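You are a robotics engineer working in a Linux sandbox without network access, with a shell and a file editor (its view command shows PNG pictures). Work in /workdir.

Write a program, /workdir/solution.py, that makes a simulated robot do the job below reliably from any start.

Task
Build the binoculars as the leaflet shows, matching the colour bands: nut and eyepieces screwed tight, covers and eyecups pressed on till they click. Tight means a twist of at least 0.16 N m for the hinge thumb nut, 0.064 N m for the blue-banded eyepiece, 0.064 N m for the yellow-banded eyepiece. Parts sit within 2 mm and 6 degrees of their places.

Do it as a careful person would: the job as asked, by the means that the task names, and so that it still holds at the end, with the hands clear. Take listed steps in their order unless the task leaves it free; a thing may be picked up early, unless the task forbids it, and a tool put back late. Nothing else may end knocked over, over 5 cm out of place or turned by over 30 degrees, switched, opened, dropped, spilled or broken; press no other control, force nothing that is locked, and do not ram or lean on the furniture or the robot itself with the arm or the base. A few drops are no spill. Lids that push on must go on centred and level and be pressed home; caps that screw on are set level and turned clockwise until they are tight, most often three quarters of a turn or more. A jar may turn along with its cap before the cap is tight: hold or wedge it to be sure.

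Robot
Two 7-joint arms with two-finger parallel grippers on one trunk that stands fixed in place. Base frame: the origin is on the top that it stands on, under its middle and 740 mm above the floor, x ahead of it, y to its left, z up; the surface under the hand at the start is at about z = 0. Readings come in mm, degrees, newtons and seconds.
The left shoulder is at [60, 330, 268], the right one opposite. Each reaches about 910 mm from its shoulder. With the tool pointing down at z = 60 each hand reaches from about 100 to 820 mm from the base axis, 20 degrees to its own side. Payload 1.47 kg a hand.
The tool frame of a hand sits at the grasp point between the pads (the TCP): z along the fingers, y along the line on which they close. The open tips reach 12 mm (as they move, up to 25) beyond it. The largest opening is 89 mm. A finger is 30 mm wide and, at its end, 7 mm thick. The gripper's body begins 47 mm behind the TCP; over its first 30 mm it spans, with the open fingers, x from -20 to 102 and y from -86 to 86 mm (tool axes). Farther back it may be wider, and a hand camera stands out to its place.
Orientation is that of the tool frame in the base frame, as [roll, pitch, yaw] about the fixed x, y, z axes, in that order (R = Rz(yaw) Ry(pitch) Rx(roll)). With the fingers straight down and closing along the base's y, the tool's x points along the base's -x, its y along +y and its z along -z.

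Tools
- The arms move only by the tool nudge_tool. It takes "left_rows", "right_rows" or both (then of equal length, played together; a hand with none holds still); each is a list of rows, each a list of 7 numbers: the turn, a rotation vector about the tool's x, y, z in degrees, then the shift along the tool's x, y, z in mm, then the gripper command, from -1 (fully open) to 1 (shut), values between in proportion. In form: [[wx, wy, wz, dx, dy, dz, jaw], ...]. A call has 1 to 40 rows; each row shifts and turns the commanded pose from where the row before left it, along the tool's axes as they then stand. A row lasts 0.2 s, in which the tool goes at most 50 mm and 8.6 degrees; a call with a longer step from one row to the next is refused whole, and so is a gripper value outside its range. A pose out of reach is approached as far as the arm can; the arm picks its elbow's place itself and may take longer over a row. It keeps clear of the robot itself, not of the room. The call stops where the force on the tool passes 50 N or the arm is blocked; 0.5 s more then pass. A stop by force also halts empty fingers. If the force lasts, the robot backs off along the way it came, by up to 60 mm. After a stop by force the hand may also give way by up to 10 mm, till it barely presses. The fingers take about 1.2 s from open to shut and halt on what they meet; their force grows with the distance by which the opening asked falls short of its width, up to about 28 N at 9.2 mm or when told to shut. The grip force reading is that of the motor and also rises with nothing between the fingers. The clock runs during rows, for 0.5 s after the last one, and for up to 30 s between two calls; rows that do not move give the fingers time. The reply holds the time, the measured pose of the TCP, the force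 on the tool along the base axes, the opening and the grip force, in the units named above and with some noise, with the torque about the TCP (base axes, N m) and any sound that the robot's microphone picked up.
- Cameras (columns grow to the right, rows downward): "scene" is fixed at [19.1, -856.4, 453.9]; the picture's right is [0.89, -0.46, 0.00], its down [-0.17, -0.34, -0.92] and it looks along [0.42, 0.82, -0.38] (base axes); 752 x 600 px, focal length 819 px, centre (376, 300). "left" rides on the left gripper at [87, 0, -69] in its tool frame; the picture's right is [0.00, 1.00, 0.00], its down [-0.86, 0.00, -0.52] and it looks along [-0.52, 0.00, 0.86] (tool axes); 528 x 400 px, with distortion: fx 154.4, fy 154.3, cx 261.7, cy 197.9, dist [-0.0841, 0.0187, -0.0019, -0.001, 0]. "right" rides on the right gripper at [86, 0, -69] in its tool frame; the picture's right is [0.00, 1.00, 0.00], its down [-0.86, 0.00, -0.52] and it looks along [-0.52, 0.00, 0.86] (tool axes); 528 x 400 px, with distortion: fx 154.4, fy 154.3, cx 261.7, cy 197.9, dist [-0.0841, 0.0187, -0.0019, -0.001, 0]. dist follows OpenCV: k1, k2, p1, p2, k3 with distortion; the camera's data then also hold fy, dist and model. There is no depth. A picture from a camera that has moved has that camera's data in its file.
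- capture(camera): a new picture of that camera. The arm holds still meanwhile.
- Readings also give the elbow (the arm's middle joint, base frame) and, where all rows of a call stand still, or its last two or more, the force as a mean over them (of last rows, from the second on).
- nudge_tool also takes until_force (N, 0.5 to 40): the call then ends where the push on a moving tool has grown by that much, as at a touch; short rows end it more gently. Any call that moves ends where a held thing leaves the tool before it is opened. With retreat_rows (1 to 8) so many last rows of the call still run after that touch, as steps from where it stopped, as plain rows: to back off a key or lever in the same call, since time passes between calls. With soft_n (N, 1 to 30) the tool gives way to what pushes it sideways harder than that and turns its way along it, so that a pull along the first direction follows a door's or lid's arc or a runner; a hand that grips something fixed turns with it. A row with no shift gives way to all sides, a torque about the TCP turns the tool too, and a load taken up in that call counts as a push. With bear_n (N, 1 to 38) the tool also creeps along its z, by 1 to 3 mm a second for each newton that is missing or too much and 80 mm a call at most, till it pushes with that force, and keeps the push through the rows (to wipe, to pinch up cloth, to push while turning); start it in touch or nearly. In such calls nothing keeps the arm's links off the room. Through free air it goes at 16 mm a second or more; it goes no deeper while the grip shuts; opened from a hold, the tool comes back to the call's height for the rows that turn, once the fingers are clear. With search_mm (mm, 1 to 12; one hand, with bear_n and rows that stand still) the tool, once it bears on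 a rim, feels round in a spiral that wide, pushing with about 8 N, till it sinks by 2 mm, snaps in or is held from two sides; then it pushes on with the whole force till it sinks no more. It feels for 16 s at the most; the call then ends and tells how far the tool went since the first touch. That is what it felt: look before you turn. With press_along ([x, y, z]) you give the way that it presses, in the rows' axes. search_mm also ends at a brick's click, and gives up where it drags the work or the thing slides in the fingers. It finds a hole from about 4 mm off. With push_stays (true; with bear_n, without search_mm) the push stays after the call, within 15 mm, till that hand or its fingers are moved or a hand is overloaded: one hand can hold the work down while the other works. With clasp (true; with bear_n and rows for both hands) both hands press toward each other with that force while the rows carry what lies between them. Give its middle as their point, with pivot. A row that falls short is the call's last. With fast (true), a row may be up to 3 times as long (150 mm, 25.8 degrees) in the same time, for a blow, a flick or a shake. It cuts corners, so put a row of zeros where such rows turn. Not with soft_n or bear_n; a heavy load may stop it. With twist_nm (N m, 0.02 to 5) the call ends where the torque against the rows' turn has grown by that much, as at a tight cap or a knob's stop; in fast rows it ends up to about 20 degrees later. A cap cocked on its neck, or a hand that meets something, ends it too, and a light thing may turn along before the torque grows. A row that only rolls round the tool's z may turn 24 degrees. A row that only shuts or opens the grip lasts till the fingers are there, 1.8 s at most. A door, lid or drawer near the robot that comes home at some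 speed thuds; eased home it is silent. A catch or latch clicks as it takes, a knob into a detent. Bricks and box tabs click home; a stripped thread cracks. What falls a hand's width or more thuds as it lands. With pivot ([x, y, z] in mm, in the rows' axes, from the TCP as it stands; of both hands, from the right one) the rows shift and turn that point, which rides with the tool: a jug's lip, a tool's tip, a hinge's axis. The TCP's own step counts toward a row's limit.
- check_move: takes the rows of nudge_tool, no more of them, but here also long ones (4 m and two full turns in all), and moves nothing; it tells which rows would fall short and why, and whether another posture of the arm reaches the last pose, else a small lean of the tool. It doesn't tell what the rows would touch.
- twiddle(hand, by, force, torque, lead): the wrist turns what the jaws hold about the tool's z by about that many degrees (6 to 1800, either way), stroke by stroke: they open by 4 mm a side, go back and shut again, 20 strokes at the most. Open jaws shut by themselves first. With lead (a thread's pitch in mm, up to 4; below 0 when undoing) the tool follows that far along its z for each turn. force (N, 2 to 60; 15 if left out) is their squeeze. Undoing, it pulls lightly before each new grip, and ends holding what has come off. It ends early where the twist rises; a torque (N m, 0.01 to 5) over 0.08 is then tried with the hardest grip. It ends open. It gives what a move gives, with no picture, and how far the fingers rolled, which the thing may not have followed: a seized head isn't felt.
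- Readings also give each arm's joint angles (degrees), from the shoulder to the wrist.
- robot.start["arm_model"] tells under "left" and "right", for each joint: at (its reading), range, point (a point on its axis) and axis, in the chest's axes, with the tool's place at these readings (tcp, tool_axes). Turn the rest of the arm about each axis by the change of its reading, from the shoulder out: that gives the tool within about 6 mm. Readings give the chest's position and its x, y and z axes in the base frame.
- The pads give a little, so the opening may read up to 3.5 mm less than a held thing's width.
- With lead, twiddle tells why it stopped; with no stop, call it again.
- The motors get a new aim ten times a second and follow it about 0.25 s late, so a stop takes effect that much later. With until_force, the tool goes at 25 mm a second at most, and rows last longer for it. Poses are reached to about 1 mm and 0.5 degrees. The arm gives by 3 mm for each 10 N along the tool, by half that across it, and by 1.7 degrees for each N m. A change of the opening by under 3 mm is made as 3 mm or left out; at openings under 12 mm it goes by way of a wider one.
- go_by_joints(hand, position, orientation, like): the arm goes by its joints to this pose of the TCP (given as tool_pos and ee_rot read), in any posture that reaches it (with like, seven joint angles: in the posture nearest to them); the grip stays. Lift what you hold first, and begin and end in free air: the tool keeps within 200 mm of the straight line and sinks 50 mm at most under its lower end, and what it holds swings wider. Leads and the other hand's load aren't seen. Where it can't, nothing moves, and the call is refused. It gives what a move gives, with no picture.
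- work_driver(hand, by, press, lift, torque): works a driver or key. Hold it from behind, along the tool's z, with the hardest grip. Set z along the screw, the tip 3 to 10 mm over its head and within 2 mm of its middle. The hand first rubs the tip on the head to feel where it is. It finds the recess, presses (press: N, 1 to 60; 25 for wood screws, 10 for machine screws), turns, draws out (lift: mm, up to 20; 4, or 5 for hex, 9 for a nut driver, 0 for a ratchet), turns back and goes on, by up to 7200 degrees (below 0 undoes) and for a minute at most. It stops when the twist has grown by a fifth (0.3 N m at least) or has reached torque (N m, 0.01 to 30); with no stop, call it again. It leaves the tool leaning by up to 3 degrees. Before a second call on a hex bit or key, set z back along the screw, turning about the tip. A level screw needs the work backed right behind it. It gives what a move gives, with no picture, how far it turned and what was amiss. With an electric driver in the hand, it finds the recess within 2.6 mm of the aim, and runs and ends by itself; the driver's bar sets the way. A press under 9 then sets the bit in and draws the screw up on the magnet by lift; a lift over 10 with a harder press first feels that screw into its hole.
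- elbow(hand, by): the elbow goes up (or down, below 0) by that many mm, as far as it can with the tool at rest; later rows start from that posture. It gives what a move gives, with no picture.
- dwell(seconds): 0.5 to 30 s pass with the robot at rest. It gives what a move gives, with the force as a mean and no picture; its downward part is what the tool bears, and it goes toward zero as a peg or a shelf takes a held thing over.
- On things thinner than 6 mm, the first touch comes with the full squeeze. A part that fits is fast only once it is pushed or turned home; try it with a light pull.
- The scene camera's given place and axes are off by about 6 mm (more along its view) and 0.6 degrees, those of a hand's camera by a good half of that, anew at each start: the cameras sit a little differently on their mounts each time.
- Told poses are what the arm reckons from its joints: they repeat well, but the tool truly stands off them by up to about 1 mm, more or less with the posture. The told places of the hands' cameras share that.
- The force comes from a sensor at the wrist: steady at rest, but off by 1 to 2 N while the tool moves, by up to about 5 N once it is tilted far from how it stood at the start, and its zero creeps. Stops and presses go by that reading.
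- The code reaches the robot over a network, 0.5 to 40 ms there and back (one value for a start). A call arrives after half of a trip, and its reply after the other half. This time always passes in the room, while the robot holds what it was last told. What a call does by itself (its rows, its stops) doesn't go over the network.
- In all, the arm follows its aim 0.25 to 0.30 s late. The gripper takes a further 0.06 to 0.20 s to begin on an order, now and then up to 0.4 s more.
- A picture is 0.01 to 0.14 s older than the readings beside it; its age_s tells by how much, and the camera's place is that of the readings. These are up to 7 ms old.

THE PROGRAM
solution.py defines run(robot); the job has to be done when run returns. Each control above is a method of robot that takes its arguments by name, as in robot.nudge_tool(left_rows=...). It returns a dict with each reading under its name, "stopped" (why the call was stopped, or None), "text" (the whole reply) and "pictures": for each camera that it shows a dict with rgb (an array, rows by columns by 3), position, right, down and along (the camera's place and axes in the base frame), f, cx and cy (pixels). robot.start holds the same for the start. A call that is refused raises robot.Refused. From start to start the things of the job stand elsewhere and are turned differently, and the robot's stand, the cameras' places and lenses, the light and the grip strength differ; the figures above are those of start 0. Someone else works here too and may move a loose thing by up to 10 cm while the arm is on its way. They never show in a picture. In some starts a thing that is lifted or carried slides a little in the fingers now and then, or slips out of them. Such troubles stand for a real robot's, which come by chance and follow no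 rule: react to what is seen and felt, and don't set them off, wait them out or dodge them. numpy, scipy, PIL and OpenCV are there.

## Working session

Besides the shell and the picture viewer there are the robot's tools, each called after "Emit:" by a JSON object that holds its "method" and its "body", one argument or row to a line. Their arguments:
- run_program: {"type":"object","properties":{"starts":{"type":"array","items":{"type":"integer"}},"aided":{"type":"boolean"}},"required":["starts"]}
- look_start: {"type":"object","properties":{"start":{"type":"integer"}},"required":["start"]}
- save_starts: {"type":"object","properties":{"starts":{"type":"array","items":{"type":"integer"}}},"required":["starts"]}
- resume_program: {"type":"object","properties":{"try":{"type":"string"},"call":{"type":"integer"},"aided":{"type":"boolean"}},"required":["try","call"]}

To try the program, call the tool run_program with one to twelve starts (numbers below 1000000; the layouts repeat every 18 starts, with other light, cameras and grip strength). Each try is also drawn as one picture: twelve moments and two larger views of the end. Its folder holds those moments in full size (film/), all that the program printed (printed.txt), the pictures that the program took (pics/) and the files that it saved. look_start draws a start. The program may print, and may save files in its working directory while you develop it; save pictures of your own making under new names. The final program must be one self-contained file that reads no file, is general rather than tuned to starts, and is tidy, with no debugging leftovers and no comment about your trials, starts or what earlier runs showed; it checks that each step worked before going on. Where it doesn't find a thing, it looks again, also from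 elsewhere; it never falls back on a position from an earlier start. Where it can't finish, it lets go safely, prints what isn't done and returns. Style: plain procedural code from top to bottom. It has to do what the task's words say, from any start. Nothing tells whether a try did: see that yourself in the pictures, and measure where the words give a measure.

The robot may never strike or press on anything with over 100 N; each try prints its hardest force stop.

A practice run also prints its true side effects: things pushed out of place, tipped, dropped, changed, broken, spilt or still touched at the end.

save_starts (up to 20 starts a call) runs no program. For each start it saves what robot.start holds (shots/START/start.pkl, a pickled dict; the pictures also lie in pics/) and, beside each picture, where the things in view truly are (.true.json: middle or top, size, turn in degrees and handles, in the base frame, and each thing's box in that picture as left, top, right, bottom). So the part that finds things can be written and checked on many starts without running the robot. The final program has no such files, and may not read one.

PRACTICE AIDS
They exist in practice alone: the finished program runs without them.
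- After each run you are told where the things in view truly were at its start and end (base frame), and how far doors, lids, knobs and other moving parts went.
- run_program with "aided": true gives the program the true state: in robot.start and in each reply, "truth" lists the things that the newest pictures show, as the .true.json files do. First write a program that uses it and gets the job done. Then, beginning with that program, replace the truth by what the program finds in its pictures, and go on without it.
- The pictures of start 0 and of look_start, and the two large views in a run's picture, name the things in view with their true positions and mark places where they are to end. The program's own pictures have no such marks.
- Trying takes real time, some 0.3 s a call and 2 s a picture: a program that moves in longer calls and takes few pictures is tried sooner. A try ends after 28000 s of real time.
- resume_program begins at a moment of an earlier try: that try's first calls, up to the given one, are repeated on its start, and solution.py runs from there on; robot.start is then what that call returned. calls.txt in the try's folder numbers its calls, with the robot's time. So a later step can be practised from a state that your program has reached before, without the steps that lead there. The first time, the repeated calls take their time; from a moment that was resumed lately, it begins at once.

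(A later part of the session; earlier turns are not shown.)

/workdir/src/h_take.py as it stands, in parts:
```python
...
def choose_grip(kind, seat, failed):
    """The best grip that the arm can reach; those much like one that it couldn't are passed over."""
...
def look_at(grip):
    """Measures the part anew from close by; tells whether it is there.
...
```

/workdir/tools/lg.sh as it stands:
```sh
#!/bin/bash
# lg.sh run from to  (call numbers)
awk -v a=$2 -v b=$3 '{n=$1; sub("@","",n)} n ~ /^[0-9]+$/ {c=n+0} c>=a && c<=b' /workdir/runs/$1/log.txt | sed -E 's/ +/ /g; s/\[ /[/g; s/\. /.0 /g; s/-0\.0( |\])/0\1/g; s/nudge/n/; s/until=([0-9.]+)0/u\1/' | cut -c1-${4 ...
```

Emit:
{"method": "run_program", "body": {
  "starts": [384,388,389,390,391,394,398,399,403,404,411,429],
  "aided": true
}}

```text
start 384: the program ran to its end; ended at 1583 s after 850 calls; force stops 0; side effects: none; picture: runs/044_start384/film.png
truly, at the start (base frame, mm): hinge collar middle [408.0, 288.0, 7.0], turned -179.0 degrees; red hinge ring middle [455.0, -289.0, 5.0], turned -103.0 degrees; mounted prism middle [300.0, 325.0, 10.0], turned 154.0 degrees; bare prism middle [350.0, 247.0, 10.0], turned -68.0 degrees; dioptre ring middle [188.0, 60.0, 5.0], turned -89.0 degrees; mounted prism middle [373.0, -114.0, 10.0], turned -8.0 degrees; bare prism middle [276.0, -259.0, 10.0], turned -37.0 degrees; dioptre ring middle [391.0, -231.0, 5.0], turned 97.0 degrees; hinge thumb nut middle [425.0, -128.0, 7.0], turned 9.0 degrees; blue-banded prism cover middle [76.0, 176.0, 29.0], turned -98.0 degrees; blue-banded eyepiece middle [266.0, 196.0, 12.0], turned 86.0 degrees; rubber eyecup middle [377.0, 24.0, 9.0], turned -148.0 degrees; yellow-banded prism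 cover middle [193.0, -293.0, 29.0], turned 104.0 degrees; yellow-banded eyepiece middle [152.0, -65.0, 12.0], turned -119.0 degrees; rubber eyecup middle [84.0, -65.0, 9.0], turned -163.0 degrees; binocular body middle [266.0, 0.0, 57.0], turned -90.0 degrees
truly, at the end (base frame, mm): dioptre ring middle [255.0, -36.0, 134.0], turned -3.0 degrees; dioptre ring middle [255.0, 36.0, 134.0], turned -97.0 degrees; blue-banded prism cover middle [265.0, 46.0, 94.0], turned -90.0 degrees; blue-banded eyepiece middle [254.0, 36.0, 128.0], turned -180.0 degrees; rubber eyecup middle [255.0, -36.0, 149.0], turned 122.0 degrees; yellow-banded prism cover middle [266.0, -46.0, 94.0], turned -90.0 degrees; yellow-banded eyepiece middle [255.0, -36.0, 128.0], turned -7.0 degrees; rubber eyecup middle [254.0, 36.0, 149.0], turned 133.0 degrees; ribbed grip ring middle [305.0, -940.0, 13.0], turned -90.0 degrees; sealed lens paper pack middle [610.0, -820.0, 23.0], turned -85.0 degrees
The binoculars are built.

start 388: the program ran to its end; ended at 1560 s after 860 calls; force stops 0; side effects: none; picture: runs/044_start388/film.png
truly, at the start (base frame, mm): hinge collar middle [355.0, 222.0, 7.0], turned 87.0 degrees; red hinge ring middle [397.0, -86.0, 5.0], turned -21.0 degrees; mounted prism middle [106.0, 55.0, 10.0], turned -98.0 degrees; bare prism middle [394.0, 313.0, 10.0], turned -155.0 degrees; dioptre ring middle [180.0, 250.0, 5.0], turned 123.0 degrees; mounted prism middle [277.0, -208.0, 10.0], turned -49.0 degrees; bare prism middle [493.0, -209.0, 10.0], turned 93.0 degrees; dioptre ring middle [247.0, -92.0, 5.0], turned 20.0 degrees; hinge thumb nut middle [135.0, -162.0, 7.0], turned -7.0 degrees; blue-banded prism cover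 middle [277.0, 114.0, 29.0], turned 100.0 degrees; blue-banded eyepiece middle [469.0, -89.0, 12.0], turned -20.0 degrees; rubber eyecup middle [472.0, -33.0, 9.0], turned -92.0 degrees; yellow-banded prism cover middle [395.0, -276.0, 29.0], turned 3.0 degrees; yellow-banded eyepiece middle [358.0, 75.0, 12.0], turned 147.0 degrees; rubber eyecup middle [427.0, 74.0, 9.0], turned -95.0 degrees; binocular body middle [316.0, -50.0, 57.0], turned -90.0 degrees
truly, at the end (base frame, mm): red hinge ring middle [316.0, -50.0, 91.0], turned -112.0 degrees; dioptre ring middle [306.0, -15.0, 134.0], turned 123.0 degrees; dioptre ring middle [305.0, -86.0, 134.0], turned -125.0 degrees; hinge thumb nut middle [316.0, -50.0, 103.0], turned 65.0 degrees; blue-banded prism cover middle [316.0, -4.0, 94.0], turned -90.0 degrees; blue-banded eyepiece middle [305.0, -14.0, 128.0], turned -58.0 degrees; rubber eyecup middle [305.0, -86.0, 149.0], turned 178.0 degrees; yellow-banded prism cover middle [316.0, -96.0, 94.0], turned -90.0 degrees; yellow-banded eyepiece middle [305.0, -86.0, 128.0], turned -108.0 degrees; rubber eyecup middle [305.0, -14.0, 149.0], turned 132.0 degrees; ribbed grip ring middle [355.0, -990.0, 13.0], turned -90.0 degrees
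The binoculars are built.

start 389: the program ran to its end; ended at 1402 s after 771 calls; force stops 0; side effects: none; picture: runs/044_start389/film.png
truly, at the start (base frame, mm): hinge collar middle [339.0, 98.0, 7.0], turned 178.0 degrees; red hinge ring middle [231.0, -319.0, 5.0], turned 1.0 degrees; mounted prism middle [254.0, 182.0, 10.0], turned -36.0 degrees; bare prism middle [48.0, 103.0, 10.0], turned 39.0 degrees; dioptre ring middle [317.0, 330.0, 5.0], turned 166.0 degrees; mounted prism middle [151.0, -51.0, 10.0], turned 74.0 degrees; bare prism middle [229.0, -457.0, 10.0], turned -47.0 degrees; dioptre ring middle [365.0, -415.0, 5.0], turned 144.0 degrees; hinge thumb nut middle [428.0, -90.0, 7.0], turned 127.0 degrees; blue-banded prism cover middle [448.0, 250.0, 29.0], turned 141.0 degrees; blue-banded eyepiece middle [167.0, 12.0, 12.0], turned -54.0 degrees; rubber eyecup middle [235.0, 82.0, 9.0], turned 172.0 degrees; yellow-banded prism cover middle [329.0, -234.0, 29.0], turned 72.0 degrees; yellow-banded eyepiece middle [342.0, 20.0, 12.0], turned 113.0 degrees; rubber eyecup middle [114.0, -131.0, 9.0], turned 178.0 degrees; binocular leaflet middle [584.0, -75.0, 133.0], turned -94.0 degrees
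truly, at the end (base frame, mm): dioptre ring middle [255.0, -86.0, 134.0], turned 150.0 degrees; dioptre ring middle [255.0, -15.0, 134.0], turned -126.0 degrees; blue-banded prism cover middle [266.0, -5.0, 94.0], turned -89.0 degrees; rubber eyecup middle [255.0, -87.0, 149.0], turned -161.0 degrees; yellow-banded prism cover middle [266.0, -97.0, 94.0], turned -90.0 degrees; yellow-banded eyepiece middle [255.0, -87.0, 128.0], turned -179.0 degrees; rubber eyecup middle [255.0, -15.0, 149.0], turned 165.0 degrees; ribbed grip ring middle [305.0, -990.0, 13.0], turned -90.0 degrees
The binoculars are built.

start 390: the program ran to its end; ended at 1446 s after 806 calls; force stops 0; side effects: none; picture: runs/044_start390/film.png
truly, at the start (base frame, mm): hinge collar middle [467.0, 139.0, 7.0], turned 158.0 degrees; red hinge ring middle [447.0, -157.0, 5.0], turned 110.0 degrees; mounted prism middle [309.0, 292.0, 10.0], turned 89.0 degrees; bare prism middle [189.0, 261.0, 10.0], turned 160.0 degrees; dioptre ring middle [192.0, 162.0, 5.0], turned 144.0 degrees; mounted prism middle [121.0, 68.0, 10.0], turned 84.0 degrees; bare prism middle [372.0, -55.0, 10.0], turned -77.0 degrees; dioptre ring middle [114.0, -59.0, 5.0], turned -81.0 degrees; hinge thumb nut middle [398.0, 82.0, 7.0], turned -118.0 degrees; blue-banded prism cover middle [341.0, 478.0, 29.0], turned 103.0 degrees; blue-banded eyepiece middle [487.0, 489.0, 12.0], turned 157.0 degrees; rubber eyecup middle [462.0, 265.0, 9.0], turned -2.0 degrees; yellow-banded prism cover middle [180.0, -201.0, 29.0], turned -1.0 degrees; yellow-banded eyepiece middle [501.0, -76.0, 12.0], turned 105.0 degrees; rubber eyecup middle [299.0, -90.0, 9.0], turned 150.0 degrees; binocular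 body middle [316.0, 150.0, 57.0], turned -90.0 degrees
truly, at the end (base frame, mm): dioptre ring middle [304.0, 186.0, 134.0], turned 160.0 degrees; dioptre ring middle [305.0, 114.0, 134.0], turned 39.0 degrees; blue-banded prism cover middle [315.0, 196.0, 94.0], turned -90.0 degrees; blue-banded eyepiece middle [304.0, 186.0, 128.0], turned 69.0 degrees; rubber eyecup middle [305.0, 114.0, 149.0], turned 58.0 degrees; yellow-banded prism cover middle [316.0, 104.0, 94.0], turned -90.0 degrees; yellow-banded eyepiece middle [305.0, 114.0, 128.0], turned -85.0 degrees; rubber eyecup middle [304.0, 186.0, 149.0], turned -42.0 degrees; ribbed grip ring middle [355.0, -790.0, 13.0], turned -90.0 degrees
The binoculars are built.

start 391: the program ran to its end; ended at 2901 s after 1821 calls; force stops 0; side effects: bn cup l is still touched; picture: runs/044_start391/film.png
truly, at the start (base frame, mm): hinge collar middle [505.0, 243.0, 7.0], turned -115.0 degrees; red hinge ring middle [473.0, 198.0, 5.0], turned 173.0 degrees; mounted prism middle [368.0, 176.0, 10.0], turned 95.0 degrees; bare prism middle [202.0, 162.0, 10.0], turned -153.0 degrees; dioptre ring middle [286.0, 171.0, 5.0], turned -118.0 degrees; mounted prism middle [219.0, 59.0, 10.0], turned -4.0 degrees; bare prism middle [383.0, -175.0, 10.0], turned -79.0 degrees; dioptre ring middle [240.0, -48.0, 5.0], turned -43.0 degrees; hinge thumb nut middle [214.0, -133.0, 7.0], turned 114.0 degrees; blue-banded prism cover middle [432.0, 82.0, 29.0], turned 64.0 degrees; blue-banded eyepiece middle [581.0, 266.0, 12.0], turned -9.0 degrees; rubber eyecup middle [258.0, 370.0, 9.0], turned 155.0 degrees; yellow-banded prism cover middle [461.0, -235.0, 29.0], turned -2.0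 degrees; yellow-banded eyepiece middle [454.0, -52.0, 12.0], turned 96.0 degrees; rubber eyecup middle [95.0, -123.0, 9.0], turned 28.0 degrees; binocular body middle [316.0, 50.0, 57.0], turned -90.0 degrees
truly, at the end (base frame, mm): red hinge ring middle [317.0, 50.0, 91.0], turned -8.0 degrees; dioptre ring middle [306.0, 14.0, 133.0], turned -10.0 degrees; dioptre ring middle [306.0, 86.0, 134.0], turned -117.0 degrees; hinge thumb nut middle [317.0, 50.0, 103.0], turned -148.0 degrees; blue-banded prism cover middle [317.0, 96.0, 94.0], turned -90.0 degrees; blue-banded eyepiece middle [306.0, 86.0, 128.0], turned 176.0 degrees; rubber eyecup middle [306.0, 14.0, 149.0], turned -36.0 degrees; yellow-banded prism cover middle [317.0, 4.0, 93.0], turned -90.0 degrees; yellow-banded eyepiece middle [306.0, 14.0, 127.0], turned 170.0 degrees; rubber eyecup middle [306.0, 86.0, 149.0], turned 88.0 degrees; binocular body middle [317.0, 50.0, 57.0], turned -90.0 degrees; binocular leaflet middle [646.0, 17.0, 133.0], turned -91.0 degrees
= time.process_time(); r = f(*a, **k)
                                 ~^^^^^^^^^
  File "solution.py", line 1506, in push
    nudge(hand, [shifts[-1] / 2] * 2)
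    ~~~~~^^^^^^^^^^^^^^^^^^^^^^^^^^^^
  File "solution.py", line 173, in nudge
    reply = command("nudge_tool", **{hand + "_rows": [[*map(float, row), state["jaw"][hand]] for row in rows]}, **options)
  File "solution.py", line 1665, in command
    if r.get('clock', 0) > 2900 and not RESUME: raise TimeoutError('dev time cap')
                                                ^^^^^^^^^^^^^^^^^^^^^^^^^^^^^^^^^^
TimeoutError: dev time cap

start 394: the program ran to its end; ended at 1799 s after 964 calls; force stops 0; side effects: none; picture: runs/044_start394/film.png
truly, at the start (base frame, mm): hinge collar middle [171.0, 252.0, 7.0], turned 169.0 degrees; red hinge ring middle [326.0, 270.0, 5.0], turned 132.0 degrees; mounted prism middle [409.0, 55.0, 10.0], turned -140.0 degrees; bare prism middle [240.0, 230.0, 10.0], turned -2.0 degrees; dioptre ring middle [143.0, 44.0, 5.0], turned -125.0 degrees; mounted prism middle [309.0, -119.0, 10.0], turned 3.0 degrees; bare prism middle [365.0, 123.0, 10.0], turned -148.0 degrees; dioptre ring middle [263.0, -17.0, 5.0], turned 121.0 degrees; hinge thumb nut middle [96.0, -114.0, 7.0], turned -95.0 degrees; blue-banded prism cover middle [99.0, 209.0, 29.0], turned 176.0 degrees; blue-banded eyepiece middle [185.0, 367.0, 12.0], turned -61.0 degrees; rubber eyecup middle [379.0, 339.0, 9.0], turned -52.0 degrees; yellow-banded prism cover middle [202.0, -279.0, 29.0], turned 78.0 degrees; yellow-banded eyepiece middle [368.0, -1.0, 12.0], turned 169.0 degrees; rubber eyecup middle [401.0, -162.0, 9.0], turned 106.0 degrees; binocular leaflet middle [585.0, 97.0, 133.0], turned -94.0 degrees
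truly, at the end (base frame, mm): red hinge ring middle [266.0, 100.0, 91.0], turned -169.0 degrees; dioptre ring middle [255.0, 136.0, 134.0], turned -124.0 degrees; dioptre ring middle [255.0, 65.0, 134.0], turned -163.0 degrees; hinge thumb nut middle [266.0, 100.0, 103.0], turned -133.0 degrees; blue-banded prism cover middle [266.0, 146.0, 94.0], turned -90.0 degrees; blue-banded eyepiece middle [255.0, 136.0, 128.0], turned 57.0 degrees; rubber eyecup middle [255.0, 64.0, 149.0], turned -51.0 degrees; yellow-banded prism cover middle [266.0, 54.0, 94.0], turned -90.0 degrees; yellow-banded eyepiece middle [255.0, 64.0, 128.0], turned -28.0 degrees; rubber eyecup middle [255.0, 136.0, 149.0], turned 47.0 degrees; ribbed grip ring middle [305.0, -840.0, 13.0], turned -90.0 degrees; sealed lens paper pack middle [610.0, -720.0, 23.0], turned -85.0 degrees
The binoculars are built.

start 398: the program ran to its end; ended at 1879 s after 990 calls; force stops 0; side effects: none; picture: runs/044_start398/film.png
truly, at the start (base frame, mm): hinge collar middle [498.0, 239.0, 7.0], turned 168.0 degrees; red hinge ring middle [434.0, -379.0, 5.0], turned -117.0 degrees; mounted prism middle [332.0, 194.0, 10.0], turned 56.0 degrees; bare prism middle [237.0, -65.0, 10.0], turned -145.0 degrees; dioptre ring middle [305.0, 93.0, 5.0], turned 4.0 degrees; mounted prism middle [217.0, -2.0, 10.0], turned -24.0 degrees; bare prism middle [453.0, -58.0, 10.0], turned -60.0 degrees; dioptre ring middle [308.0, -206.0, 5.0], turned 115.0 degrees; hinge thumb nut middle [374.0, -193.0, 7.0], turned -8.0 degrees; blue-banded prism cover middle [405.0, 63.0, 29.0], turned -146.0 degrees; blue-banded eyepiece middle [352.0, 285.0, 12.0], turned 83.0 degrees; rubber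 eyecup middle [199.0, 180.0, 9.0], turned -148.0 degrees; yellow-banded prism cover middle [223.0, -202.0, 29.0], turned -123.0 degrees; yellow-banded eyepiece middle [415.0, -149.0, 12.0], turned -6.0 degrees; rubber eyecup middle [265.0, -417.0, 9.0], turned -82.0 degrees; binocular leaflet middle [608.0, -139.0, 133.0], turned -85.0 degrees
truly, at the end (base frame, mm): dioptre ring middle [306.0, -86.0, 134.0], turned 64.0 degrees; dioptre ring middle [306.0, -14.0, 134.0], turned 71.0 degrees; blue-banded prism cover middle [316.0, -4.0, 94.0], turned -90.0 degrees; blue-banded eyepiece middle [305.0, -14.0, 127.0], turned 97.0 degrees; rubber eyecup middle [305.0, -14.0, 149.0], turned -75.0 degrees; yellow-banded prism cover middle [317.0, -96.0, 94.0], turned -90.0 degrees; yellow-banded eyepiece middle [306.0, -86.0, 128.0], turned -62.0 degrees; rubber eyecup middle [306.0, -86.0, 149.0], turned 165.0 degrees; ribbed grip ring middle [355.0, -990.0, 13.0], turned -90.0 degrees
The binoculars are built.

start 399: the program ran to its end; ended at 1505 s after 847 calls; force stops 0; side effects: none; picture: runs/044_start399/film.png
truly, at the start (base frame, mm): hinge collar middle [278.0, 322.0, 7.0], turned -72.0 degrees; red hinge ring middle [255.0, -103.0, 5.0], turned -45.0 degrees; mounted prism middle [306.0, 200.0, 10.0], turned 52.0 degrees; bare prism middle [243.0, -25.0, 10.0], turned -73.0 degrees; dioptre ring middle [417.0, 47.0, 5.0], turned 89.0 degrees; mounted prism middle [411.0, -133.0, 10.0], turned -16.0 degrees; bare prism middle [369.0, 175.0, 10.0], turned -106.0 degrees; dioptre ring middle [312.0, -75.0, 5.0], turned 164.0 degrees; hinge thumb nut middle [444.0, 195.0, 7.0], turned -5.0 degrees; blue-banded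 prism cover middle [440.0, 297.0, 29.0], turned 29.0 degrees; blue-banded eyepiece middle [174.0, 345.0, 12.0], turned -127.0 degrees; rubber eyecup middle [332.0, 294.0, 9.0], turned 22.0 degrees; yellow-banded prism cover middle [317.0, -307.0, 29.0], turned -47.0 degrees; yellow-banded eyepiece middle [176.0, 20.0, 12.0], turned -174.0 degrees; rubber eyecup middle [420.0, -239.0, 9.0], turned -68.0 degrees; binocular leaflet middle [636.0, -15.0, 133.0], turned -94.0 degrees
truly, at the end (base frame, mm): red hinge ring middle [316.0, 50.0, 91.0], turned 73.0 degrees; dioptre ring middle [305.0, 86.0, 134.0], turned -30.0 degrees; dioptre ring middle [305.0, 14.0, 134.0], turned -132.0 degrees; hinge thumb nut middle [316.0, 51.0, 103.0], turned 45.0 degrees; blue-banded prism cover middle [316.0, 97.0, 94.0], turned -90.0 degrees; blue-banded eyepiece middle [305.0, 87.0, 128.0], turned 162.0 degrees; rubber eyecup middle [305.0, 15.0, 149.0], turned 81.0 degrees; yellow-banded prism cover middle [316.0, 5.0, 94.0], turned -90.0 degrees; yellow-banded eyepiece middle [305.0, 15.0, 128.0], turned 178.0 degrees; rubber eyecup middle [305.0, 87.0, 149.0], turned -14.0 degrees; ribbed grip ring middle [355.0, -890.0, 13.0], turned -90.0 degrees
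The binoculars are built.

start 403: the program ran to its end; ended at 1902 s after 981 calls; force stops 0; side effects: none; picture: runs/044_start403/film.png
truly, at the start (base frame, mm): hinge collar middle [505.0, 273.0, 7.0], turned 122.0 degrees; red hinge ring middle [270.0, -156.0, 5.0], turned -97.0 degrees; mounted prism middle [283.0, 15.0, 10.0], turned 0.0 degrees; bare prism middle [96.0, 28.0, 10.0], turned 149.0 degrees; dioptre ring middle [282.0, 244.0, 5.0], turned 157.0 degrees; mounted prism middle [394.0, -344.0, 10.0], turned -176.0 degrees; bare prism middle [33.0, -168.0, 10.0], turned -109.0 degrees; dioptre ring middle [345.0, -150.0, 5.0], turned 83.0 degrees; hinge thumb nut middle [321.0, 139.0, 7.0], turned -63.0 degrees; blue-banded prism cover middle [201.0, 356.0, 29.0], turned -108.0 degrees; blue-banded eyepiece middle [163.0, 233.0, 12.0], turned 54.0 degrees; rubber eyecup middle [133.0, 159.0, 9.0], turned 153.0 degrees; yellow-banded prism cover middle [339.0, -242.0, 29.0], turned 108.0 degrees; yellow-banded eyepiece middle [119.0, -188.0, 12.0], turned -93.0 degrees; rubber eyecup middle [284.0, -339.0, 9.0], turned 41.0 degrees; binocular leaflet middle [520.0, -66.0, 133.0], turned -96.0 degrees
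truly, at the end (base frame, mm): red hinge ring middle [215.0, 0.0, 91.0], turned 6.0 degrees; dioptre ring middle [204.0, -37.0, 134.0], turned -158.0 degrees; dioptre ring middle [204.0, 35.0, 134.0], turned 54.0 degrees; hinge thumb nut middle [215.0, 0.0, 103.0], turned -165.0 degrees; blue-banded prism cover middle [215.0, 46.0, 94.0], turned -90.0 degrees; blue-banded eyepiece middle [204.0, 36.0, 127.0], turned -132.0 degrees; rubber eyecup middle [204.0, 36.0, 149.0], turned -145.0 degrees; yellow-banded prism cover middle [215.0, -46.0, 94.0], turned -90.0 degrees; yellow-banded eyepiece middle [204.0, -36.0, 128.0], turned -112.0 degrees; rubber eyecup middle [204.0, -36.0, 149.0], turned 25.0 degrees; ribbed grip ring middle [255.0, -940.0, 13.0], turned -90.0 degrees; sealed lens paper pack middle [560.0, -820.0, 23.0], turned -85.0 degrees
The binoculars are built.

start 404: the program ran to its end; ended at 1834 s after 1002 calls; force stops 0; side effects: none; picture: runs/044_start404/film.png
truly, at the start (base frame, mm): hinge collar middle [241.0, 367.0, 7.0], turned 144.0 degrees; red hinge ring middle [228.0, -17.0, 5.0], turned -30.0 degrees; mounted prism middle [113.0, 17.0, 10.0], turned 27.0 degrees; bare prism middle [121.0, 166.0, 10.0], turned -69.0 degrees; dioptre ring middle [311.0, 278.0, 5.0], turned -80.0 degrees; mounted prism middle [304.0, 106.0, 10.0], turned 13.0 degrees; bare prism middle [351.0, 197.0, 10.0], turned -46.0 degrees; dioptre ring middle [335.0, -171.0, 5.0], turned -19.0 degrees; hinge thumb nut middle [282.0, -240.0, 7.0], turned -151.0 degrees; blue-banded prism cover middle [206.0, 471.0, 29.0], turned 151.0 degrees; blue-banded eyepiece middle [284.0, 12.0, 12.0], turned -74.0 degrees; rubber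 eyecup middle [120.0, 81.0, 9.0], turned -80.0 degrees; yellow-banded prism cover middle [138.0, -167.0, 29.0], turned -15.0 degrees; yellow-banded eyepiece middle [292.0, -82.0, 12.0], turned 119.0 degrees; rubber eyecup middle [258.0, -178.0, 9.0], turned -108.0 degrees; binocular leaflet middle [506.0, 33.0, 133.0], turned -93.0 degrees
truly, at the end (base frame, mm): red hinge ring middle [216.0, 99.0, 91.0], turned 37.0 degrees; dioptre ring middle [205.0, 63.0, 134.0], turned 10.0 degrees; dioptre ring middle [205.0, 136.0, 134.0], turned -79.0 degrees; hinge thumb nut middle [216.0, 99.0, 103.0], turned -139.0 degrees; blue-banded prism cover middle [216.0, 145.0, 94.0], turned -90.0 degrees; blue-banded eyepiece middle [205.0, 135.0, 128.0], turned -30.0 degrees; rubber eyecup middle [205.0, 63.0, 149.0], turned 43.0 degrees; yellow-banded prism cover middle [216.0, 53.0, 94.0], turned -90.0 degrees; yellow-banded eyepiece middle [205.0, 63.0, 128.0], turned 91.0 degrees; rubber eyecup middle [205.0, 135.0, 149.0], turned 149.0 degrees; ribbed grip ring middle [255.0, -840.0, 13.0], turned -90.0 degrees; sealed lens paper pack middle [560.0, -720.0, 23.0], turned -85.0 degrees
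The binoculars are built.

start 411: the program ran to its end; ended at 1560 s after 711 calls; force stops 0; side effects: none; picture: runs/044_start411/film.png
truly, at the start (base frame, mm): hinge collar middle [240.0, 219.0, 7.0], turned -105.0 degrees; red hinge ring middle [120.0, 154.0, 5.0], turned 21.0 degrees; mounted prism middle [190.0, 62.0, 10.0], turned -37.0 degrees; bare prism middle [339.0, 93.0, 10.0], turned 34.0 degrees; dioptre ring middle [115.0, 254.0, 5.0], turned -51.0 degrees; mounted prism middle [103.0, -7.0, 10.0], turned -49.0 degrees; bare prism middle [298.0, -111.0, 10.0], turned 10.0 degrees; dioptre ring middle [380.0, -179.0, 5.0], turned 86.0 degrees; hinge thumb nut middle [163.0, -70.0, 7.0], turned 126.0 degrees; blue-banded prism cover middle [334.0, 382.0, 29.0], turned -68.0 degrees; blue-banded eyepiece middle [179.0, -14.0, 12.0], turned -36.0 degrees; rubber eyecup middle [343.0, 186.0, 9.0], turned 142.0 degrees; yellow-banded prism cover middle [376.0, -26.0, 29.0], turned 37.0 degrees; yellow-banded eyepiece middle [309.0, -175.0, 12.0], turned -31.0 degrees; rubber eyecup middle [410.0, 86.0, 9.0], turned -149.0 degrees; binocular body middle [266.0, 50.0, 57.0], turned -90.0 degrees
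truly, at the end (base frame, mm): red hinge ring middle [266.0, 49.0, 91.0], turned 94.0 degrees; mounted prism middle [265.0, 14.0, 73.0], turned -179.0 degrees; bare prism middle [471.0, 30.0, 18.0], turned 18.0 degrees; dioptre ring middle [115.0, 254.0, 5.0], turned -51.0 degrees; mounted prism middle [265.0, 85.0, 73.0], turned -179.0 degrees; bare prism middle [275.0, 96.0, 93.0], turned 90.0 degrees; hinge thumb nut middle [266.0, 49.0, 103.0], turned 161.0 degrees; blue-banded prism cover middle [334.0, 382.0, 29.0], turned -68.0 degrees; blue-banded eyepiece middle [179.0, -14.0, 12.0], turned -36.0 degrees; rubber eyecup middle [343.0, 186.0, 9.0], turned 142.0 degrees; yellow-banded prism cover middle [376.0, -26.0, 29.0], turned 36.0 degrees; yellow-banded eyepiece middle [309.0, -175.0, 12.0], turned -31.0 degrees; rubber eyecup middle [410.0, 86.0, 9.0], turned -149.0 degrees; ribbed grip ring middle [305.0, -890.0, 13.0], turned -90.0 degrees; sealed lens paper pack middle [610.0, -770.0, 23.0], turned -85.0 degrees
Not done: bare prism not fitted, blue cover not fitted, yellow cover not fitted, blue eyepiece not fitted, yellow eyepiece not fitted, dioptre ring not fitted, dioptre ring not fitted, eyecup not fitted, eyecup not fitted

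start 429: the program ran to its end; ended at 1462 s after 824 calls; force stops 0; side effects: none; picture: runs/044_start429/film.png
truly, at the start (base frame, mm): hinge collar middle [240.0, 219.0, 7.0], turned -105.0 degrees; red hinge ring middle [120.0, 154.0, 5.0], turned 21.0 degrees; mounted prism middle [190.0, 62.0, 10.0], turned -37.0 degrees; bare prism middle [339.0, 93.0, 10.0], turned 34.0 degrees; dioptre ring middle [115.0, 254.0, 5.0], turned -51.0 degrees; mounted prism middle [103.0, -7.0, 10.0], turned -49.0 degrees; bare prism middle [298.0, -111.0, 10.0], turned 10.0 degrees; dioptre ring middle [380.0, -179.0, 5.0], turned 86.0 degrees; hinge thumb nut middle [163.0, -70.0, 7.0], turned 126.0 degrees; blue-banded prism cover middle [334.0, 382.0, 29.0], turned -68.0 degrees; blue-banded eyepiece middle [179.0, -14.0, 12.0], turned -36.0 degrees; rubber eyecup middle [343.0, 186.0, 9.0], turned 142.0 degrees; yellow-banded prism cover middle [376.0, -26.0, 29.0], turned 37.0 degrees; yellow-banded eyepiece middle [309.0, -175.0, 12.0], turned -31.0 degrees; rubber eyecup middle [410.0, 86.0, 9.0], turned -149.0 degrees; binocular body middle [266.0, 50.0, 57.0], turned -90.0 degrees
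truly, at the end (base frame, mm): dioptre ring middle [255.0, 14.0, 134.0], turned 10.0 degrees; dioptre ring middle [254.0, 86.0, 134.0], turned 134.0 degrees; blue-banded prism cover middle [265.0, 96.0, 94.0], turned -90.0 degrees; rubber eyecup middle [254.0, 14.0, 149.0], turned -41.0 degrees; yellow-banded prism cover middle [265.0, 4.0, 94.0], turned -90.0 degrees; yellow-banded eyepiece middle [254.0, 14.0, 128.0], turned 153.0 degrees; rubber eyecup middle [254.0, 86.0, 149.0], turned -165.0 degrees; ribbed grip ring middle [305.0, -890.0, 13.0], turned -90.0 degrees; sealed lens paper pack middle [610.0, -770.0, 23.0], turned -85.0 degrees
The binoculars are built.
```

```bash
cd /workdir; cat > tools/bad.sh <<'EOF'
#!/bin/bash
# bad.sh RUN [maxlines] : only the steps that went wrong
grep -E "^@|thud|pop|left the tool" /workdir/runs/$1/log.txt | grep -E "False|None|thud|heard.*pop|left the tool|shove|comes_off|grip_again|put_down" | grep -vE "push |get_clear|take_stock|choose_grip.*> cpu|look_at.*True| (13|15|18|19|20)[0-9.]+\] .*gap (2[234]|39|4[45])" | sed -E 's/ cpu[0-9]+//; s/\.0\b//g; s/ c[0-9.]+( held\[[^]]*\])?>.*->/> ->/; s/ F \[.*gap/ gap/; s/ q \[[^]]*\]//; s/  +/ /g' | cut -c1-130 | head -${2:-30}
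EOF
chmod +x tools/bad.sh; tools/bad.sh 044_start411; echo; tools/bad.sh 044_start391 45
```

```text
 236 484s r nudge19 [ 472.4 -242.3 100.9] [11.8 15.2 -0.1] gap 0 STOP stopped in row 19 (right hand): the held thing left the tool
@236 484s put_down <right move mounted prism [190.1 60.8] 143 spec[180. 15. 0. 10. -7.]> -> False
@371 765s feel_in <right seat bare prism [ 297.5 -111.7] 11 spec[0 0 0 7 0]> -> False
@372 767s comes_off <right seat bare prism [ 297.5 -111.7] 11 spec[0 0 0 7 0]> -> True
@372 767s fit_held <right seat bare prism [ 297.5 -111.7] 11 spec[0 0 0 7 0]> -> False
@380 781s put_down <right seat bare prism [ 420. -300.] 5 spec[0 0 0 7 0]> -> True
 482 988s r nudge17 [461.9 -59.1 195.9] [24.2 -0.1 5.7] gap 0 STOP stopped in row 8 (right hand): the held thing left the tool; th
@482 988s put_down <right move bare prism [339.5 92.2] 35 spec[ 0 0 12 5 7]> -> False
@520 1064s choose_grip bare prism [ 9. -45.8 83. ] [2] -> None
@563 1192s choose_grip bare prism [ 9. -45.8 83. ] [2] -> None
@599 1260s choose_grip bare prism [ 9. -45.8 83. ] [2] -> None
@636 1352s choose_grip bare prism [ 9. -45.8 83. ] [2] -> None
@671 1438s choose_grip bare prism [ 9. -45.8 83. ] [2] -> None
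@707 1528s choose_grip bare prism [ 9. -45.8 83. ] [2] -> None
@707 1528s do_step bare prism [ 9. -45.8 83. ] 88 -> False

@246 487s put_down <right move mounted prism [160. 40.] -105 spec[180. 0. 0. 10. 0.]> -> True
@378 709s put_down <right turn blue cover [160. 140.] -12 spec[ 0 -30 0 13 -3]> -> True
@432 802s put_down <right turn yellow cover [ 460. -280.] -53 spec[ 0 -30 0 13 -3]> -> True
 466 858s r nudge4 [315.5 3.8 132. ] [139.1 -0.2 -0.1] gap 44.9 STOP stopped in row 4 (right hand): the held thing left the tool; 
@490 904s put_down <left move blue eyepiece [460. 320.] 88 spec[270. -15. 0. 12. 0.]> -> True
@511 937s put_down <left turn blue eyepiece [520. 340.] -89 spec[ 0. -30. 0. 2.6 9. ]> -> True
@583 1065s put_down <left turn yellow eyepiece [ 340. -160.] -120 spec[ 0. -30. 0. 2.6 9. ]> -> True
@685 1266s shove <right shove dioptre ring [241.6 171.5] 0 spec[270 -30 0 2 180]> -> True
 786 1424s r nudge13 until=4.00 [161. 81.9 72. ] [76.4 15. 0.1] gap 24 STOP stopped in row 8 (right hand): the held thing left the
@787 1425s put_down <right move eyecup [257.6 369.8] 0 spec[90. 15. 0. 9. 0.]> -> False
 888 1600s r nudge4 [304.1 10.6 210.3] [-90. -0.1 0.1] gap 22.9 STOP stopped in row 4 (right hand): the held thing left the tool; 
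 908 1623s r nudge4 [303.6 11.7 207. ] [-90. -0.1 0.1] gap 22.9 STOP stopped in row 3 (right hand): the held thing left the tool; 
@913 1632s grip_again <right seat eyecup [195.7 94.6] 0 spec[60 0 0 4 0]> -> True
@914 1634s comes_off <right seat eyecup [195.7 94.6] 0 spec[60 0 0 4 0]> -> True
@914 1634s fit_held <right seat eyecup [195.7 94.6] 0 spec[60 0 0 4 0]> -> False
@922 1650s put_down <right seat eyecup [160. 60.] 16 spec[60 0 0 4 0]> -> True
 983 1722s r nudge11 [305.6 13.4 182.7] [-90.1 -0.1 0.1] gap 21.6 STOP stopped in row 9 (right hand): the held thing left the tool
@1006 1753s grip_again <right seat eyecup [160.9 60.1] 16 spec[0 0 0 4 0]> -> True
@1007 1755s comes_off <right seat eyecup [160.9 60.1] 16 spec[0 0 0 4 0]> -> True
@1007 1755s fit_held <right seat eyecup [160.9 60.1] 16 spec[0 0 0 4 0]> -> False
 1010 1760s r nudge19 [ 417.6 -157.3 91.4] [23.4 0.2 0. ] gap 24.9 STOP stopped in row 16 (right hand): the held thing left the to
@1010 1760s put_down <right seat eyecup [160.9 60.1] 16 spec[0 0 0 4 0]> -> False
 1091 1900s l nudge4 [304. 14.6 204. ] [90.1 0.1 -0.4] gap 22.9 STOP stopped in row 3 (left hand): the held thing left the tool; t
 1110 1923s l nudge4 [304.2 14.5 211.6] [90.1 -0.1 0. ] gap 22.9 STOP stopped in row 4 (left hand): the held thing left the tool; 
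 1129 1945s l nudge4 [303.7 14.7 210.5] [90.1 -0.1 0. ] gap 22.9 STOP stopped in row 4 (left hand): the held thing left the tool; 
@1134 1953s grip_again <left seat eyecup [ 410.1 -135.2] 0 spec[15 0 0 4 0]> -> True
@1135 1955s comes_off <left seat eyecup [ 410.1 -135.2] 0 spec[15 0 0 4 0]> -> True
@1135 1955s fit_held <left seat eyecup [ 410.1 -135.2] 0 spec[15 0 0 4 0]> -> False
@1143 1971s put_down <left seat eyecup [160. -60.] -91 spec[15 0 0 4 0]> -> True
 1185 2022s l nudge4 [304.6 15.2 210.7] [90.1 -0.3 -0.2] gap 22.9 STOP stopped in row 4 (left hand): the held thing left the tool;
 1206 2046s l nudge4 [304.1 15.6 205. ] [90.1 0.2 -0.1] gap 22.9 STOP stopped in row 3 (left hand): the held thing left the tool; 
@1230 2077s grip_again <left seat eyecup [160.5 -58. ] -91 spec[75 0 0 4 0]> -> True
@1231 2079s comes_off <left seat eyecup [160.5 -58. ] -91 spec[75 0 0 4 0]> -> True
@1231 2079s fit_held <left seat eyecup [160.5 -58. ] -91 spec[75 0 0 4 0]> -> False
@1238 2093s put_down <left seat eyecup [ 180. -120.] -150 spec[75 0 0 4 0]> -> True
 1286 2162s l nudge17 [306.6 11.6 186. ] [89.9 0.3 0. ] gap 22.9 STOP stopped in row 16 (left hand): the held thing left the tool;
 1305 2184s l nudge4 [304. 15.2 210.4] [89.9 -0.2 -0.1] gap 22.9 STOP stopped in row 4 (left hand): the held thing left the tool; 
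 1324 2206s l nudge4 [303.9 15. 211. ] [89.9 -0.2 -0.1] gap 22.9 STOP stopped in row 4 (left hand): the held thing left the tool; 
@1329 2215s grip_again <left seat eyecup [ 180. -118.7] -150 spec[135 0 0 4 0]> -> True
@1330 2217s comes_off <left seat eyecup [ 180. -118.7] -150 spec[135 0 0 4 0]> -> True
@1330 2217s fit_held <left seat eyecup [ 180. -118.7] -150 spec[135 0 0 4 0]> -> False
@1338 2233s put_down <left seat eyecup [ 240. -160.] 155 spec[135 0 0 4 0]> -> True
 1382 2297s l nudge4 [304. 15.3 210.7] [90. -0.1 0.1] gap 22.9 STOP stopped in row 4 (left hand): the held thing left the tool; th
 1401 2319s l nudge4 [304. 15.5 210.5] [90.1 -0.1 -0.1] gap 22.9 STOP stopped in row 4 (left hand): the held thing left the tool; 
@1426 2351s grip_again <left seat eyecup [ 240.1 -158.7] 155 spec[195 0 0 4 0]> -> True
```

```bash
cd /workdir; tools/lg.sh 044_start391 855 915 260 | grep -v "choose_grip" | sed -E 's/ M \[[^]]*\]//; s/stopped in row//; s/ q \[[^]]*\]//; s/\(right hand\): the//' | cut -c1-130 | awk 'NR<48 || /^@|truth|heard/' | head -70
```

```text
 855 1561s r n7 u4.0 [303.8 13.5 187.0 ] [-90.0 -0.2 -0.1] F [0.1 0.8 0.0 ] gap 23.5 
 856 1563s r n11 u2.5 [304.0 13.9 183.8] [-90.0 -0.2 -0.1] F [0.2 0.5 0.2] gap 23.5 STOP  6  force on the tool changed by as muc
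@856 1563s touch_top right eyecup [-11.0 -36.0 141.] -> 1.20 cpu0
 857 1564s r n2 [304.2 13.9 183.6] [-90.0 -0.1 -0.1] F [-1.1 -0.3 4.6] gap 23.5 
 858 1565s r n2 [304.4 13.8 183.4] [-89.9 -0.2 -0.1] F [-1.9 -0.2 8.6] gap 24.0 
 859 1566s r n2 [304.2 13.7 183.3] [-90.0 -0.2 -0.1] F [-1.2 -1.4 10.7] gap 24.0 
 860 1567s r n2 [304.9 13.5 183.1] [-90.0 -0.1 -0.2] F [-3.3 -2.6 15.5] gap 24.9 
 861 1568s r n2 [304.8 13.3 183.0 ] [-90.0 -0.2 -0.1] F [-3.2 -2.4 19.3] gap 24.9 
 862 1569s r n2 [305.0 13.0 182.9] [-90.0 -0.1 -0.1] F [-4.7 -3.9 23.9] gap 25.3 
 863 1570s r n2 [305.1 12.7 182.6] [-90.0 -0.3 -0.1] F [-5.3 -3.5 27.5] gap 25.5 
 864 1571s r n2 [305.1 12.3 182.6] [-89.9 -0.2 -0.1] F [-6.5 -3.3 32.0 ] gap 25.3 
 865 1572s r n2 [304.6 12.1 182.7] [-89.9 -0.3 0.1] F [-5.6 -3.2 35.1] gap 25.3 
 866 1573s r n2 [304.6 11.7 182.6] [-89.9 -0.5 0.2] F [-5.9 -2.7 38.7] gap 25.3 
 867 1574s r n2 [304.7 11.3 182.5] [-89.9 -0.6 0.2] F [-6.9 -3.0 41.0 ] gap 25.5 
 868 1577s r n11 [304.5 12.0 182.8] [-89.9 0.1 -0.1] F [0.2 -0.2 6.2] gap 23.5 
@868 1577s push right [-11.0 -36.0 141.] 40 4 -> None cpu0
 869 1578s r n4 [303.1 11.9 204.4] [-89.9 0 -0.1] F [0.1 0.8 -0.2] gap 22.9 STOP  3  held thing left the tool; the comma
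 870 1579s r n5 [304.0 12.2 228.2] [-89.9 0 -0.1] F [0.2 0.7 -0.4] gap 22.9 
 871 1580s r n1 [304.0 12.3 227.9] [-89.9 0 -0.2] F [0.1 0.9 -0.3] gap 22.9 
 873 1581s r n3 [304.6 13.4 206.8] [-89.9 0.1 -0.2] F [0.1 0.7 0.1] gap 22.9 
 874 1583s r n7 u4.0 [304.9 13.6 187.8] [-89.9 0.1 -0.2] F [0.2 0.8 0.0 ] gap 22.9 
 875 1586s r n12 u2.5 [304.7 13.6 183.1] [-89.9 0.1 -0.2] F [-0.1 0.6 0.2] gap 22.9 STOP  8  force on the tool changed by as muc
@875 1586s touch_top right eyecup [-11.0 -36.0 141.] -> 0.50 cpu0
 876 1586s r n2 [304.9 13.6 183.0 ] [-89.9 0.1 -0.2] F [-1.4 -0.5 5.0 ] gap 22.9 
 877 1587s r n2 [304.7 13.6 182.9] [-89.9 0.1 -0.1] F [-0.7 -0.8 8.4] gap 22.9 
 878 1588s r n2 [305.1 13.5 182.9] [-89.9 0.1 -0.2] F [-3.2 -1.6 13.6] gap 23.1 
 879 1589s r n2 [305.4 13.2 182.9] [-89.9 0 -0.3] F [-4.2 -1.4 17.4] gap 23.5 
 880 1590s r n2 [305.3 13.2 182.9] [-89.9 0 -0.2] F [-3.6 -2.4 19.4] gap 23.5 
 881 1591s r n2 [305.3 13.0 182.8] [-89.9 -0.2 -0.1] F [-4.1 -2.4 23.2] gap 24.0 
 882 1592s r n2 [305.6 12.7 182.7] [-89.8 -0.3 -0.2] F [-6.2 -1.8 27.3] gap 24.9 
 883 1593s r n2 [305.2 12.3 182.3] [-89.8 -0.4 0.0 ] F [-5.7 -2.1 30.9] gap 24.9 
 884 1594s r n2 [305.3 12.1 182.2] [-89.8 -0.6 0.1] F [-6.1 -1.4 34.6] gap 25.3 
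 885 1595s r n2 [305.4 11.9 182.1] [-89.8 -0.8 0.1] F [-7.0 -0.8 38.5] gap 26.0 
 886 1596s r n2 [305.6 11.8 182.5] [-89.8 -1.0 0.2] F [-7.2 0.3 40.2] gap 26.0 
 887 1599s r n11 [304.9 12.8 182.8] [-89.9 0 0.0 ] F [-0.1 -1.0 8.3] gap 22.9 
@887 1599s push right [-11.0 -36.0 141.] 40 4 -> None cpu0
 888 1600s r n4 [304.1 10.6 210.3] [-90.0 -0.1 0.1] F [0.2 0.7 -0.5] gap 22.9 STOP  4  held thing left the tool; the comma
 889 1602s r n5 [304.9 12.9 227.6] [-89.9 -0.1 0.0 ] F [0.3 0.8 -0.3] gap 22.9 
 890 1602s r n1 [305.1 13.0 227.4] [-89.9 0 0.0 ] F [0.3 0.8 -0.2] gap 22.9 
 892 1604s r n3 [304.2 13.8 206.7] [-89.9 0 -0.1] F [0.1 0.9 -0.2] gap 22.9 
 893 1605s r n7 u4.0 [303.8 13.5 187.5] [-89.9 0 0.0 ] F [0.3 0.9 -0.1] gap 22.9 
 894 1607s r n11 u2.5 [304.0 13.8 182.8] [-90.0 -0.1 0.0 ] F [0.5 0.9 0.8] gap 22.9 STOP  7  force on the tool changed by as muc
@894 1607s touch_top right eyecup [-11.0 -36.0 141.] -> 0.20 cpu0
 895 1608s r n2 [304.3 14.0 182.8] [-89.9 0 0.0 ] F [-0.9 -0.5 5.1] gap 22.9 
 896 1609s r n2 [304.4 13.9 182.8] [-89.9 -0.1 0.0 ] F [-1.8 -0.3 9.1] gap 22.9 
 897 1610s r n2 [304.5 14.1 182.7] [-89.9 -0.1 -0.1] F [-3.3 -1.5 13.8] gap 23.1 
 898 1611s r n2 [304.6 14.0 182.7] [-89.9 -0.2 0.0 ] F [-4.1 -1.3 17.7] gap 23.5 
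@907 1622s push right [-11.0 -36.0 141.] 40 4 -> None cpu0
@909 1624s press_home right eyecup [-11.0 -36.0 141.] 4 -> 0.20 cpu0
@913 1632s grip_again <right seat eyecup [195.7 94.6] 0 spec[60 0 0 4 0] c0.3 held[0.4 0.0 30.0 ]> [304.1 13.9 169.9] [-90.1 0 0.0
@914 1634s comes_off <right seat eyecup [195.7 94.6] 0 spec[60 0 0 4 0] c0.3 held[0.4 0.0 30.0 ]> 178.70 -> True cpu0
@914 1634s fit_held <right seat eyecup [195.7 94.6] 0 spec[60 0 0 4 0] c0.3 held[0.4 0.0 30.0 ]> [-11.0 -36.0 141.] 146 -> False c
```

```bash
cd /workdir; grep -nE "heard|^@.*(press_home|do_step)" runs/044_start391/log.txt | sed -E 's/ M \[[^]]*\]//; s/ cpu[0-9]+//; s/ q \[[^]]*\]//; s/  +/ /g; s/STOP.*heard/heard/' | cut -c1-150 | sed -n '15,200p' | grep -vE "do_step (collar|red|nut|mounted|bare)" | head -44; grep -h "truth" runs/044_start391/log.txt | grep -i eyecup | sed -E 's/ in tool.*//' | awk '{print $2,$5,$6,$7,$8,$9}' | tr '\n' ';' | cut -c1-2200
```

```text
463: 403 758s r nudge2 [315.3 96.9 101.5] [89.6 -0.1 0.1] F [-3.2 -5.9 18.4] gap 59.2 heard: snap
476:@413 772s press_home right blue cover [ 0. 46. 59.2] 1 -> -1.20
478:@413 772s do_step blue cover [ 0. 46. 59.2] 104 -> True
537: 465 856s r nudge2 [316.3 5.3 132.3] [139.2 -0.1 -0.3] F [-1.3 -1.6 14.5] gap 40.7 heard: snap
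541:@467 859s press_home right yellow cover [ 0. -46. 59.2] 2 -> 0.10
543:@467 859s do_step yellow cover [ 0. -46. 59.2] 104 -> True
651:@564 1037s press_home left blue eyepiece [-11. 36. 123.] 2 -> -0.60
653:@564 1037s do_step blue eyepiece [-11. 36. 123.] 129 -> True
731:@632 1165s press_home right yellow eyepiece [-11. -36. 123.] 2 -> 0.85
733:@632 1165s do_step yellow eyepiece [-11. -36. 123.] 129 -> True
777:@671 1231s press_home left dioptre ring [-11. 36. 129.] 2 -> 0.29
779:@671 1231s do_step dioptre ring [-11. 36. 129.] 146 -> True
830:@714 1310s press_home right dioptre ring [-11. -36. 129.] 2 -> 1.14
832:@714 1310s do_step dioptre ring [-11. -36. 129.] 146 -> True
882: 760 1382s l nudge2 [305.2 85.9 182.7] [-89.9 0.5 -0.2] F [-4.6 2.9 19.4] gap 24.4 heard: snap
886:@762 1384s press_home left eyecup [-11. 36. 141.] 3 -> 0.05
888:@762 1384s do_step eyecup [-11. 36. 141.] 146 -> True
1033:@909 1624s press_home right eyecup [-11. -36. 141.] 4 -> 0.20
1136:@1002 1746s press_home right eyecup [-11. -36. 141.] 4 -> 0.10
1263:@1130 1946s press_home left eyecup [-11. -36. 141.] 4 -> -0.35
1369:@1226 2070s press_home left eyecup [-11. -36. 141.] 4 -> -0.05
1479:@1325 2208s press_home left eyecup [-11. -36. 141.] 4 -> -1.05
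1585:@1422 2344s press_home left eyecup [-11. -36. 141.] 4 -> -0.35
1690:@1515 2464s press_home left eyecup [-11. -36. 141.] 4 -> -0.95
1800:@1613 2592s press_home left eyecup [-11. -36. 141.] 4 -> -1.15
1911:@1712 2720s press_home left eyecup [-11. -36. 141.] 4 -> -1.15
look_at [95.0, -123.0, 9.0] 28.0 0;take [95.0, -123.0, 9.0] 28.0 0;seat_in_hand [95.0, -123.0, 9.0] 28.0 0;feel_in [304.0, 86.0, 169.0] 88.0 1;let_go [304.0, 87.0, 150.0] 88.0 0;look_at [258.0, 370.0, 9.0] 155.0 0;take [258.0, 370.0, 9.0] 155.0 0;seat_in_hand [258.0, 371.0, 9.0] 157.0 0;look_at [195.0, 95.0, 9.0] 62.0 180;take [195.0, 95.0, 9.0] 62.0 180;seat_in_hand [195.0, 95.0, 9.0] 63.0 180;feel_in [304.0, 15.0, 170.0] -88.0 180;let_go [304.0, 15.0, 149.0] -88.0 180;let_go [160.0, 61.0, 9.0] 81.0 179;seat_in_hand [160.0, 61.0, 9.0] 82.0 180;feel_in [303.0, 16.0, 171.0] -23.0 180;let_go [305.0, 15.0, 149.0] -23.0 180;look_at [410.0, -136.0, 9.0] 93.0 180;take [410.0, -136.0, 9.0] 93.0 180;seat_in_hand [410.0, -136.0, 9.0] 91.0 180;feel_in [305.0, 14.0, 169.0] 165.0 180;let_go [305.0, 14.0, 150.0] 165.0 180;let_go [160.0, -58.0, 10.0] -3.0 178;seat_in_hand [160.0, -58.0, 9.0] -1.0 180;feel_in [305.0, 14.0, 169.0] 104.0 180;let_go [305.0, 13.0, 149.0] 104.0 180;let_go [180.0, -118.0, 11.0] -59.0 174;look_at [180.0, -118.0, 9.0] -59.0 180;take [180.0, -118.0, 9.0] -59.0 180;seat_in_hand [180.0, -119.0, 9.0] -60.0 180;feel_in [305.0, 13.0, 169.0] 45.0 180;let_go [305.0, 14.0, 149.0] 45.0 180;let_go [240.0, -159.0, 9.0] -112.0 180;seat_in_hand [240.0, -158.0, 9.0] -114.0 180;feel_in [305.0, 14.0, 169.0] -15.0 180;let_go [305.0, 14.0, 149.0] -14.0 180;let_go [441.0, 220.0, 10.0] -121.0 175;look_at [441.0, 220.0, 9.0] -122.0 180;take [441.0, 220.0, 9.0] -122.0 180;seat_in_hand [441.0, 220.0, 9.0] -121.0 180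;feel_in [305.0, 14.0, 169.0] -75.0 180;let_go [306.0, 13.0, 149.0] -75.0 180;let_go [460.0, 320.0, 9.0] -167.0 179;look_at [460.0, 320.0, 9.0] -166.0 180;take [460.0, 320.0, 9.0] -166.0 180;seat_in_hand [460.0, 320.0, 9.0] -167.0 180;feel_in [305.0, 13.0, 169.0] -135.0 180;let_go [305.0, 13.0, 149.0] -135.0 180;let_go [459.0, 400.0, 9.0] 140.0 180;look_at [459.0, 400.0, 9.0] 140.0 180;take [459.0, 400.0, 9.0] 140.0 180;seat_in_hand [459.0, 400.0, 9.0] 139.0 180;feel_in [305.0, 14.0, 170.0] 144.0 180;let_go [305.0, 13.0, 149.0] 144.0 180;seat_in_hand [443.0, 249.0, 9.0] 103.0 180;feel_in [305.0, 15.0, 169.0] -36.0 180;let_go [304.0, 14.0, 150.0] -37.0 178;
```

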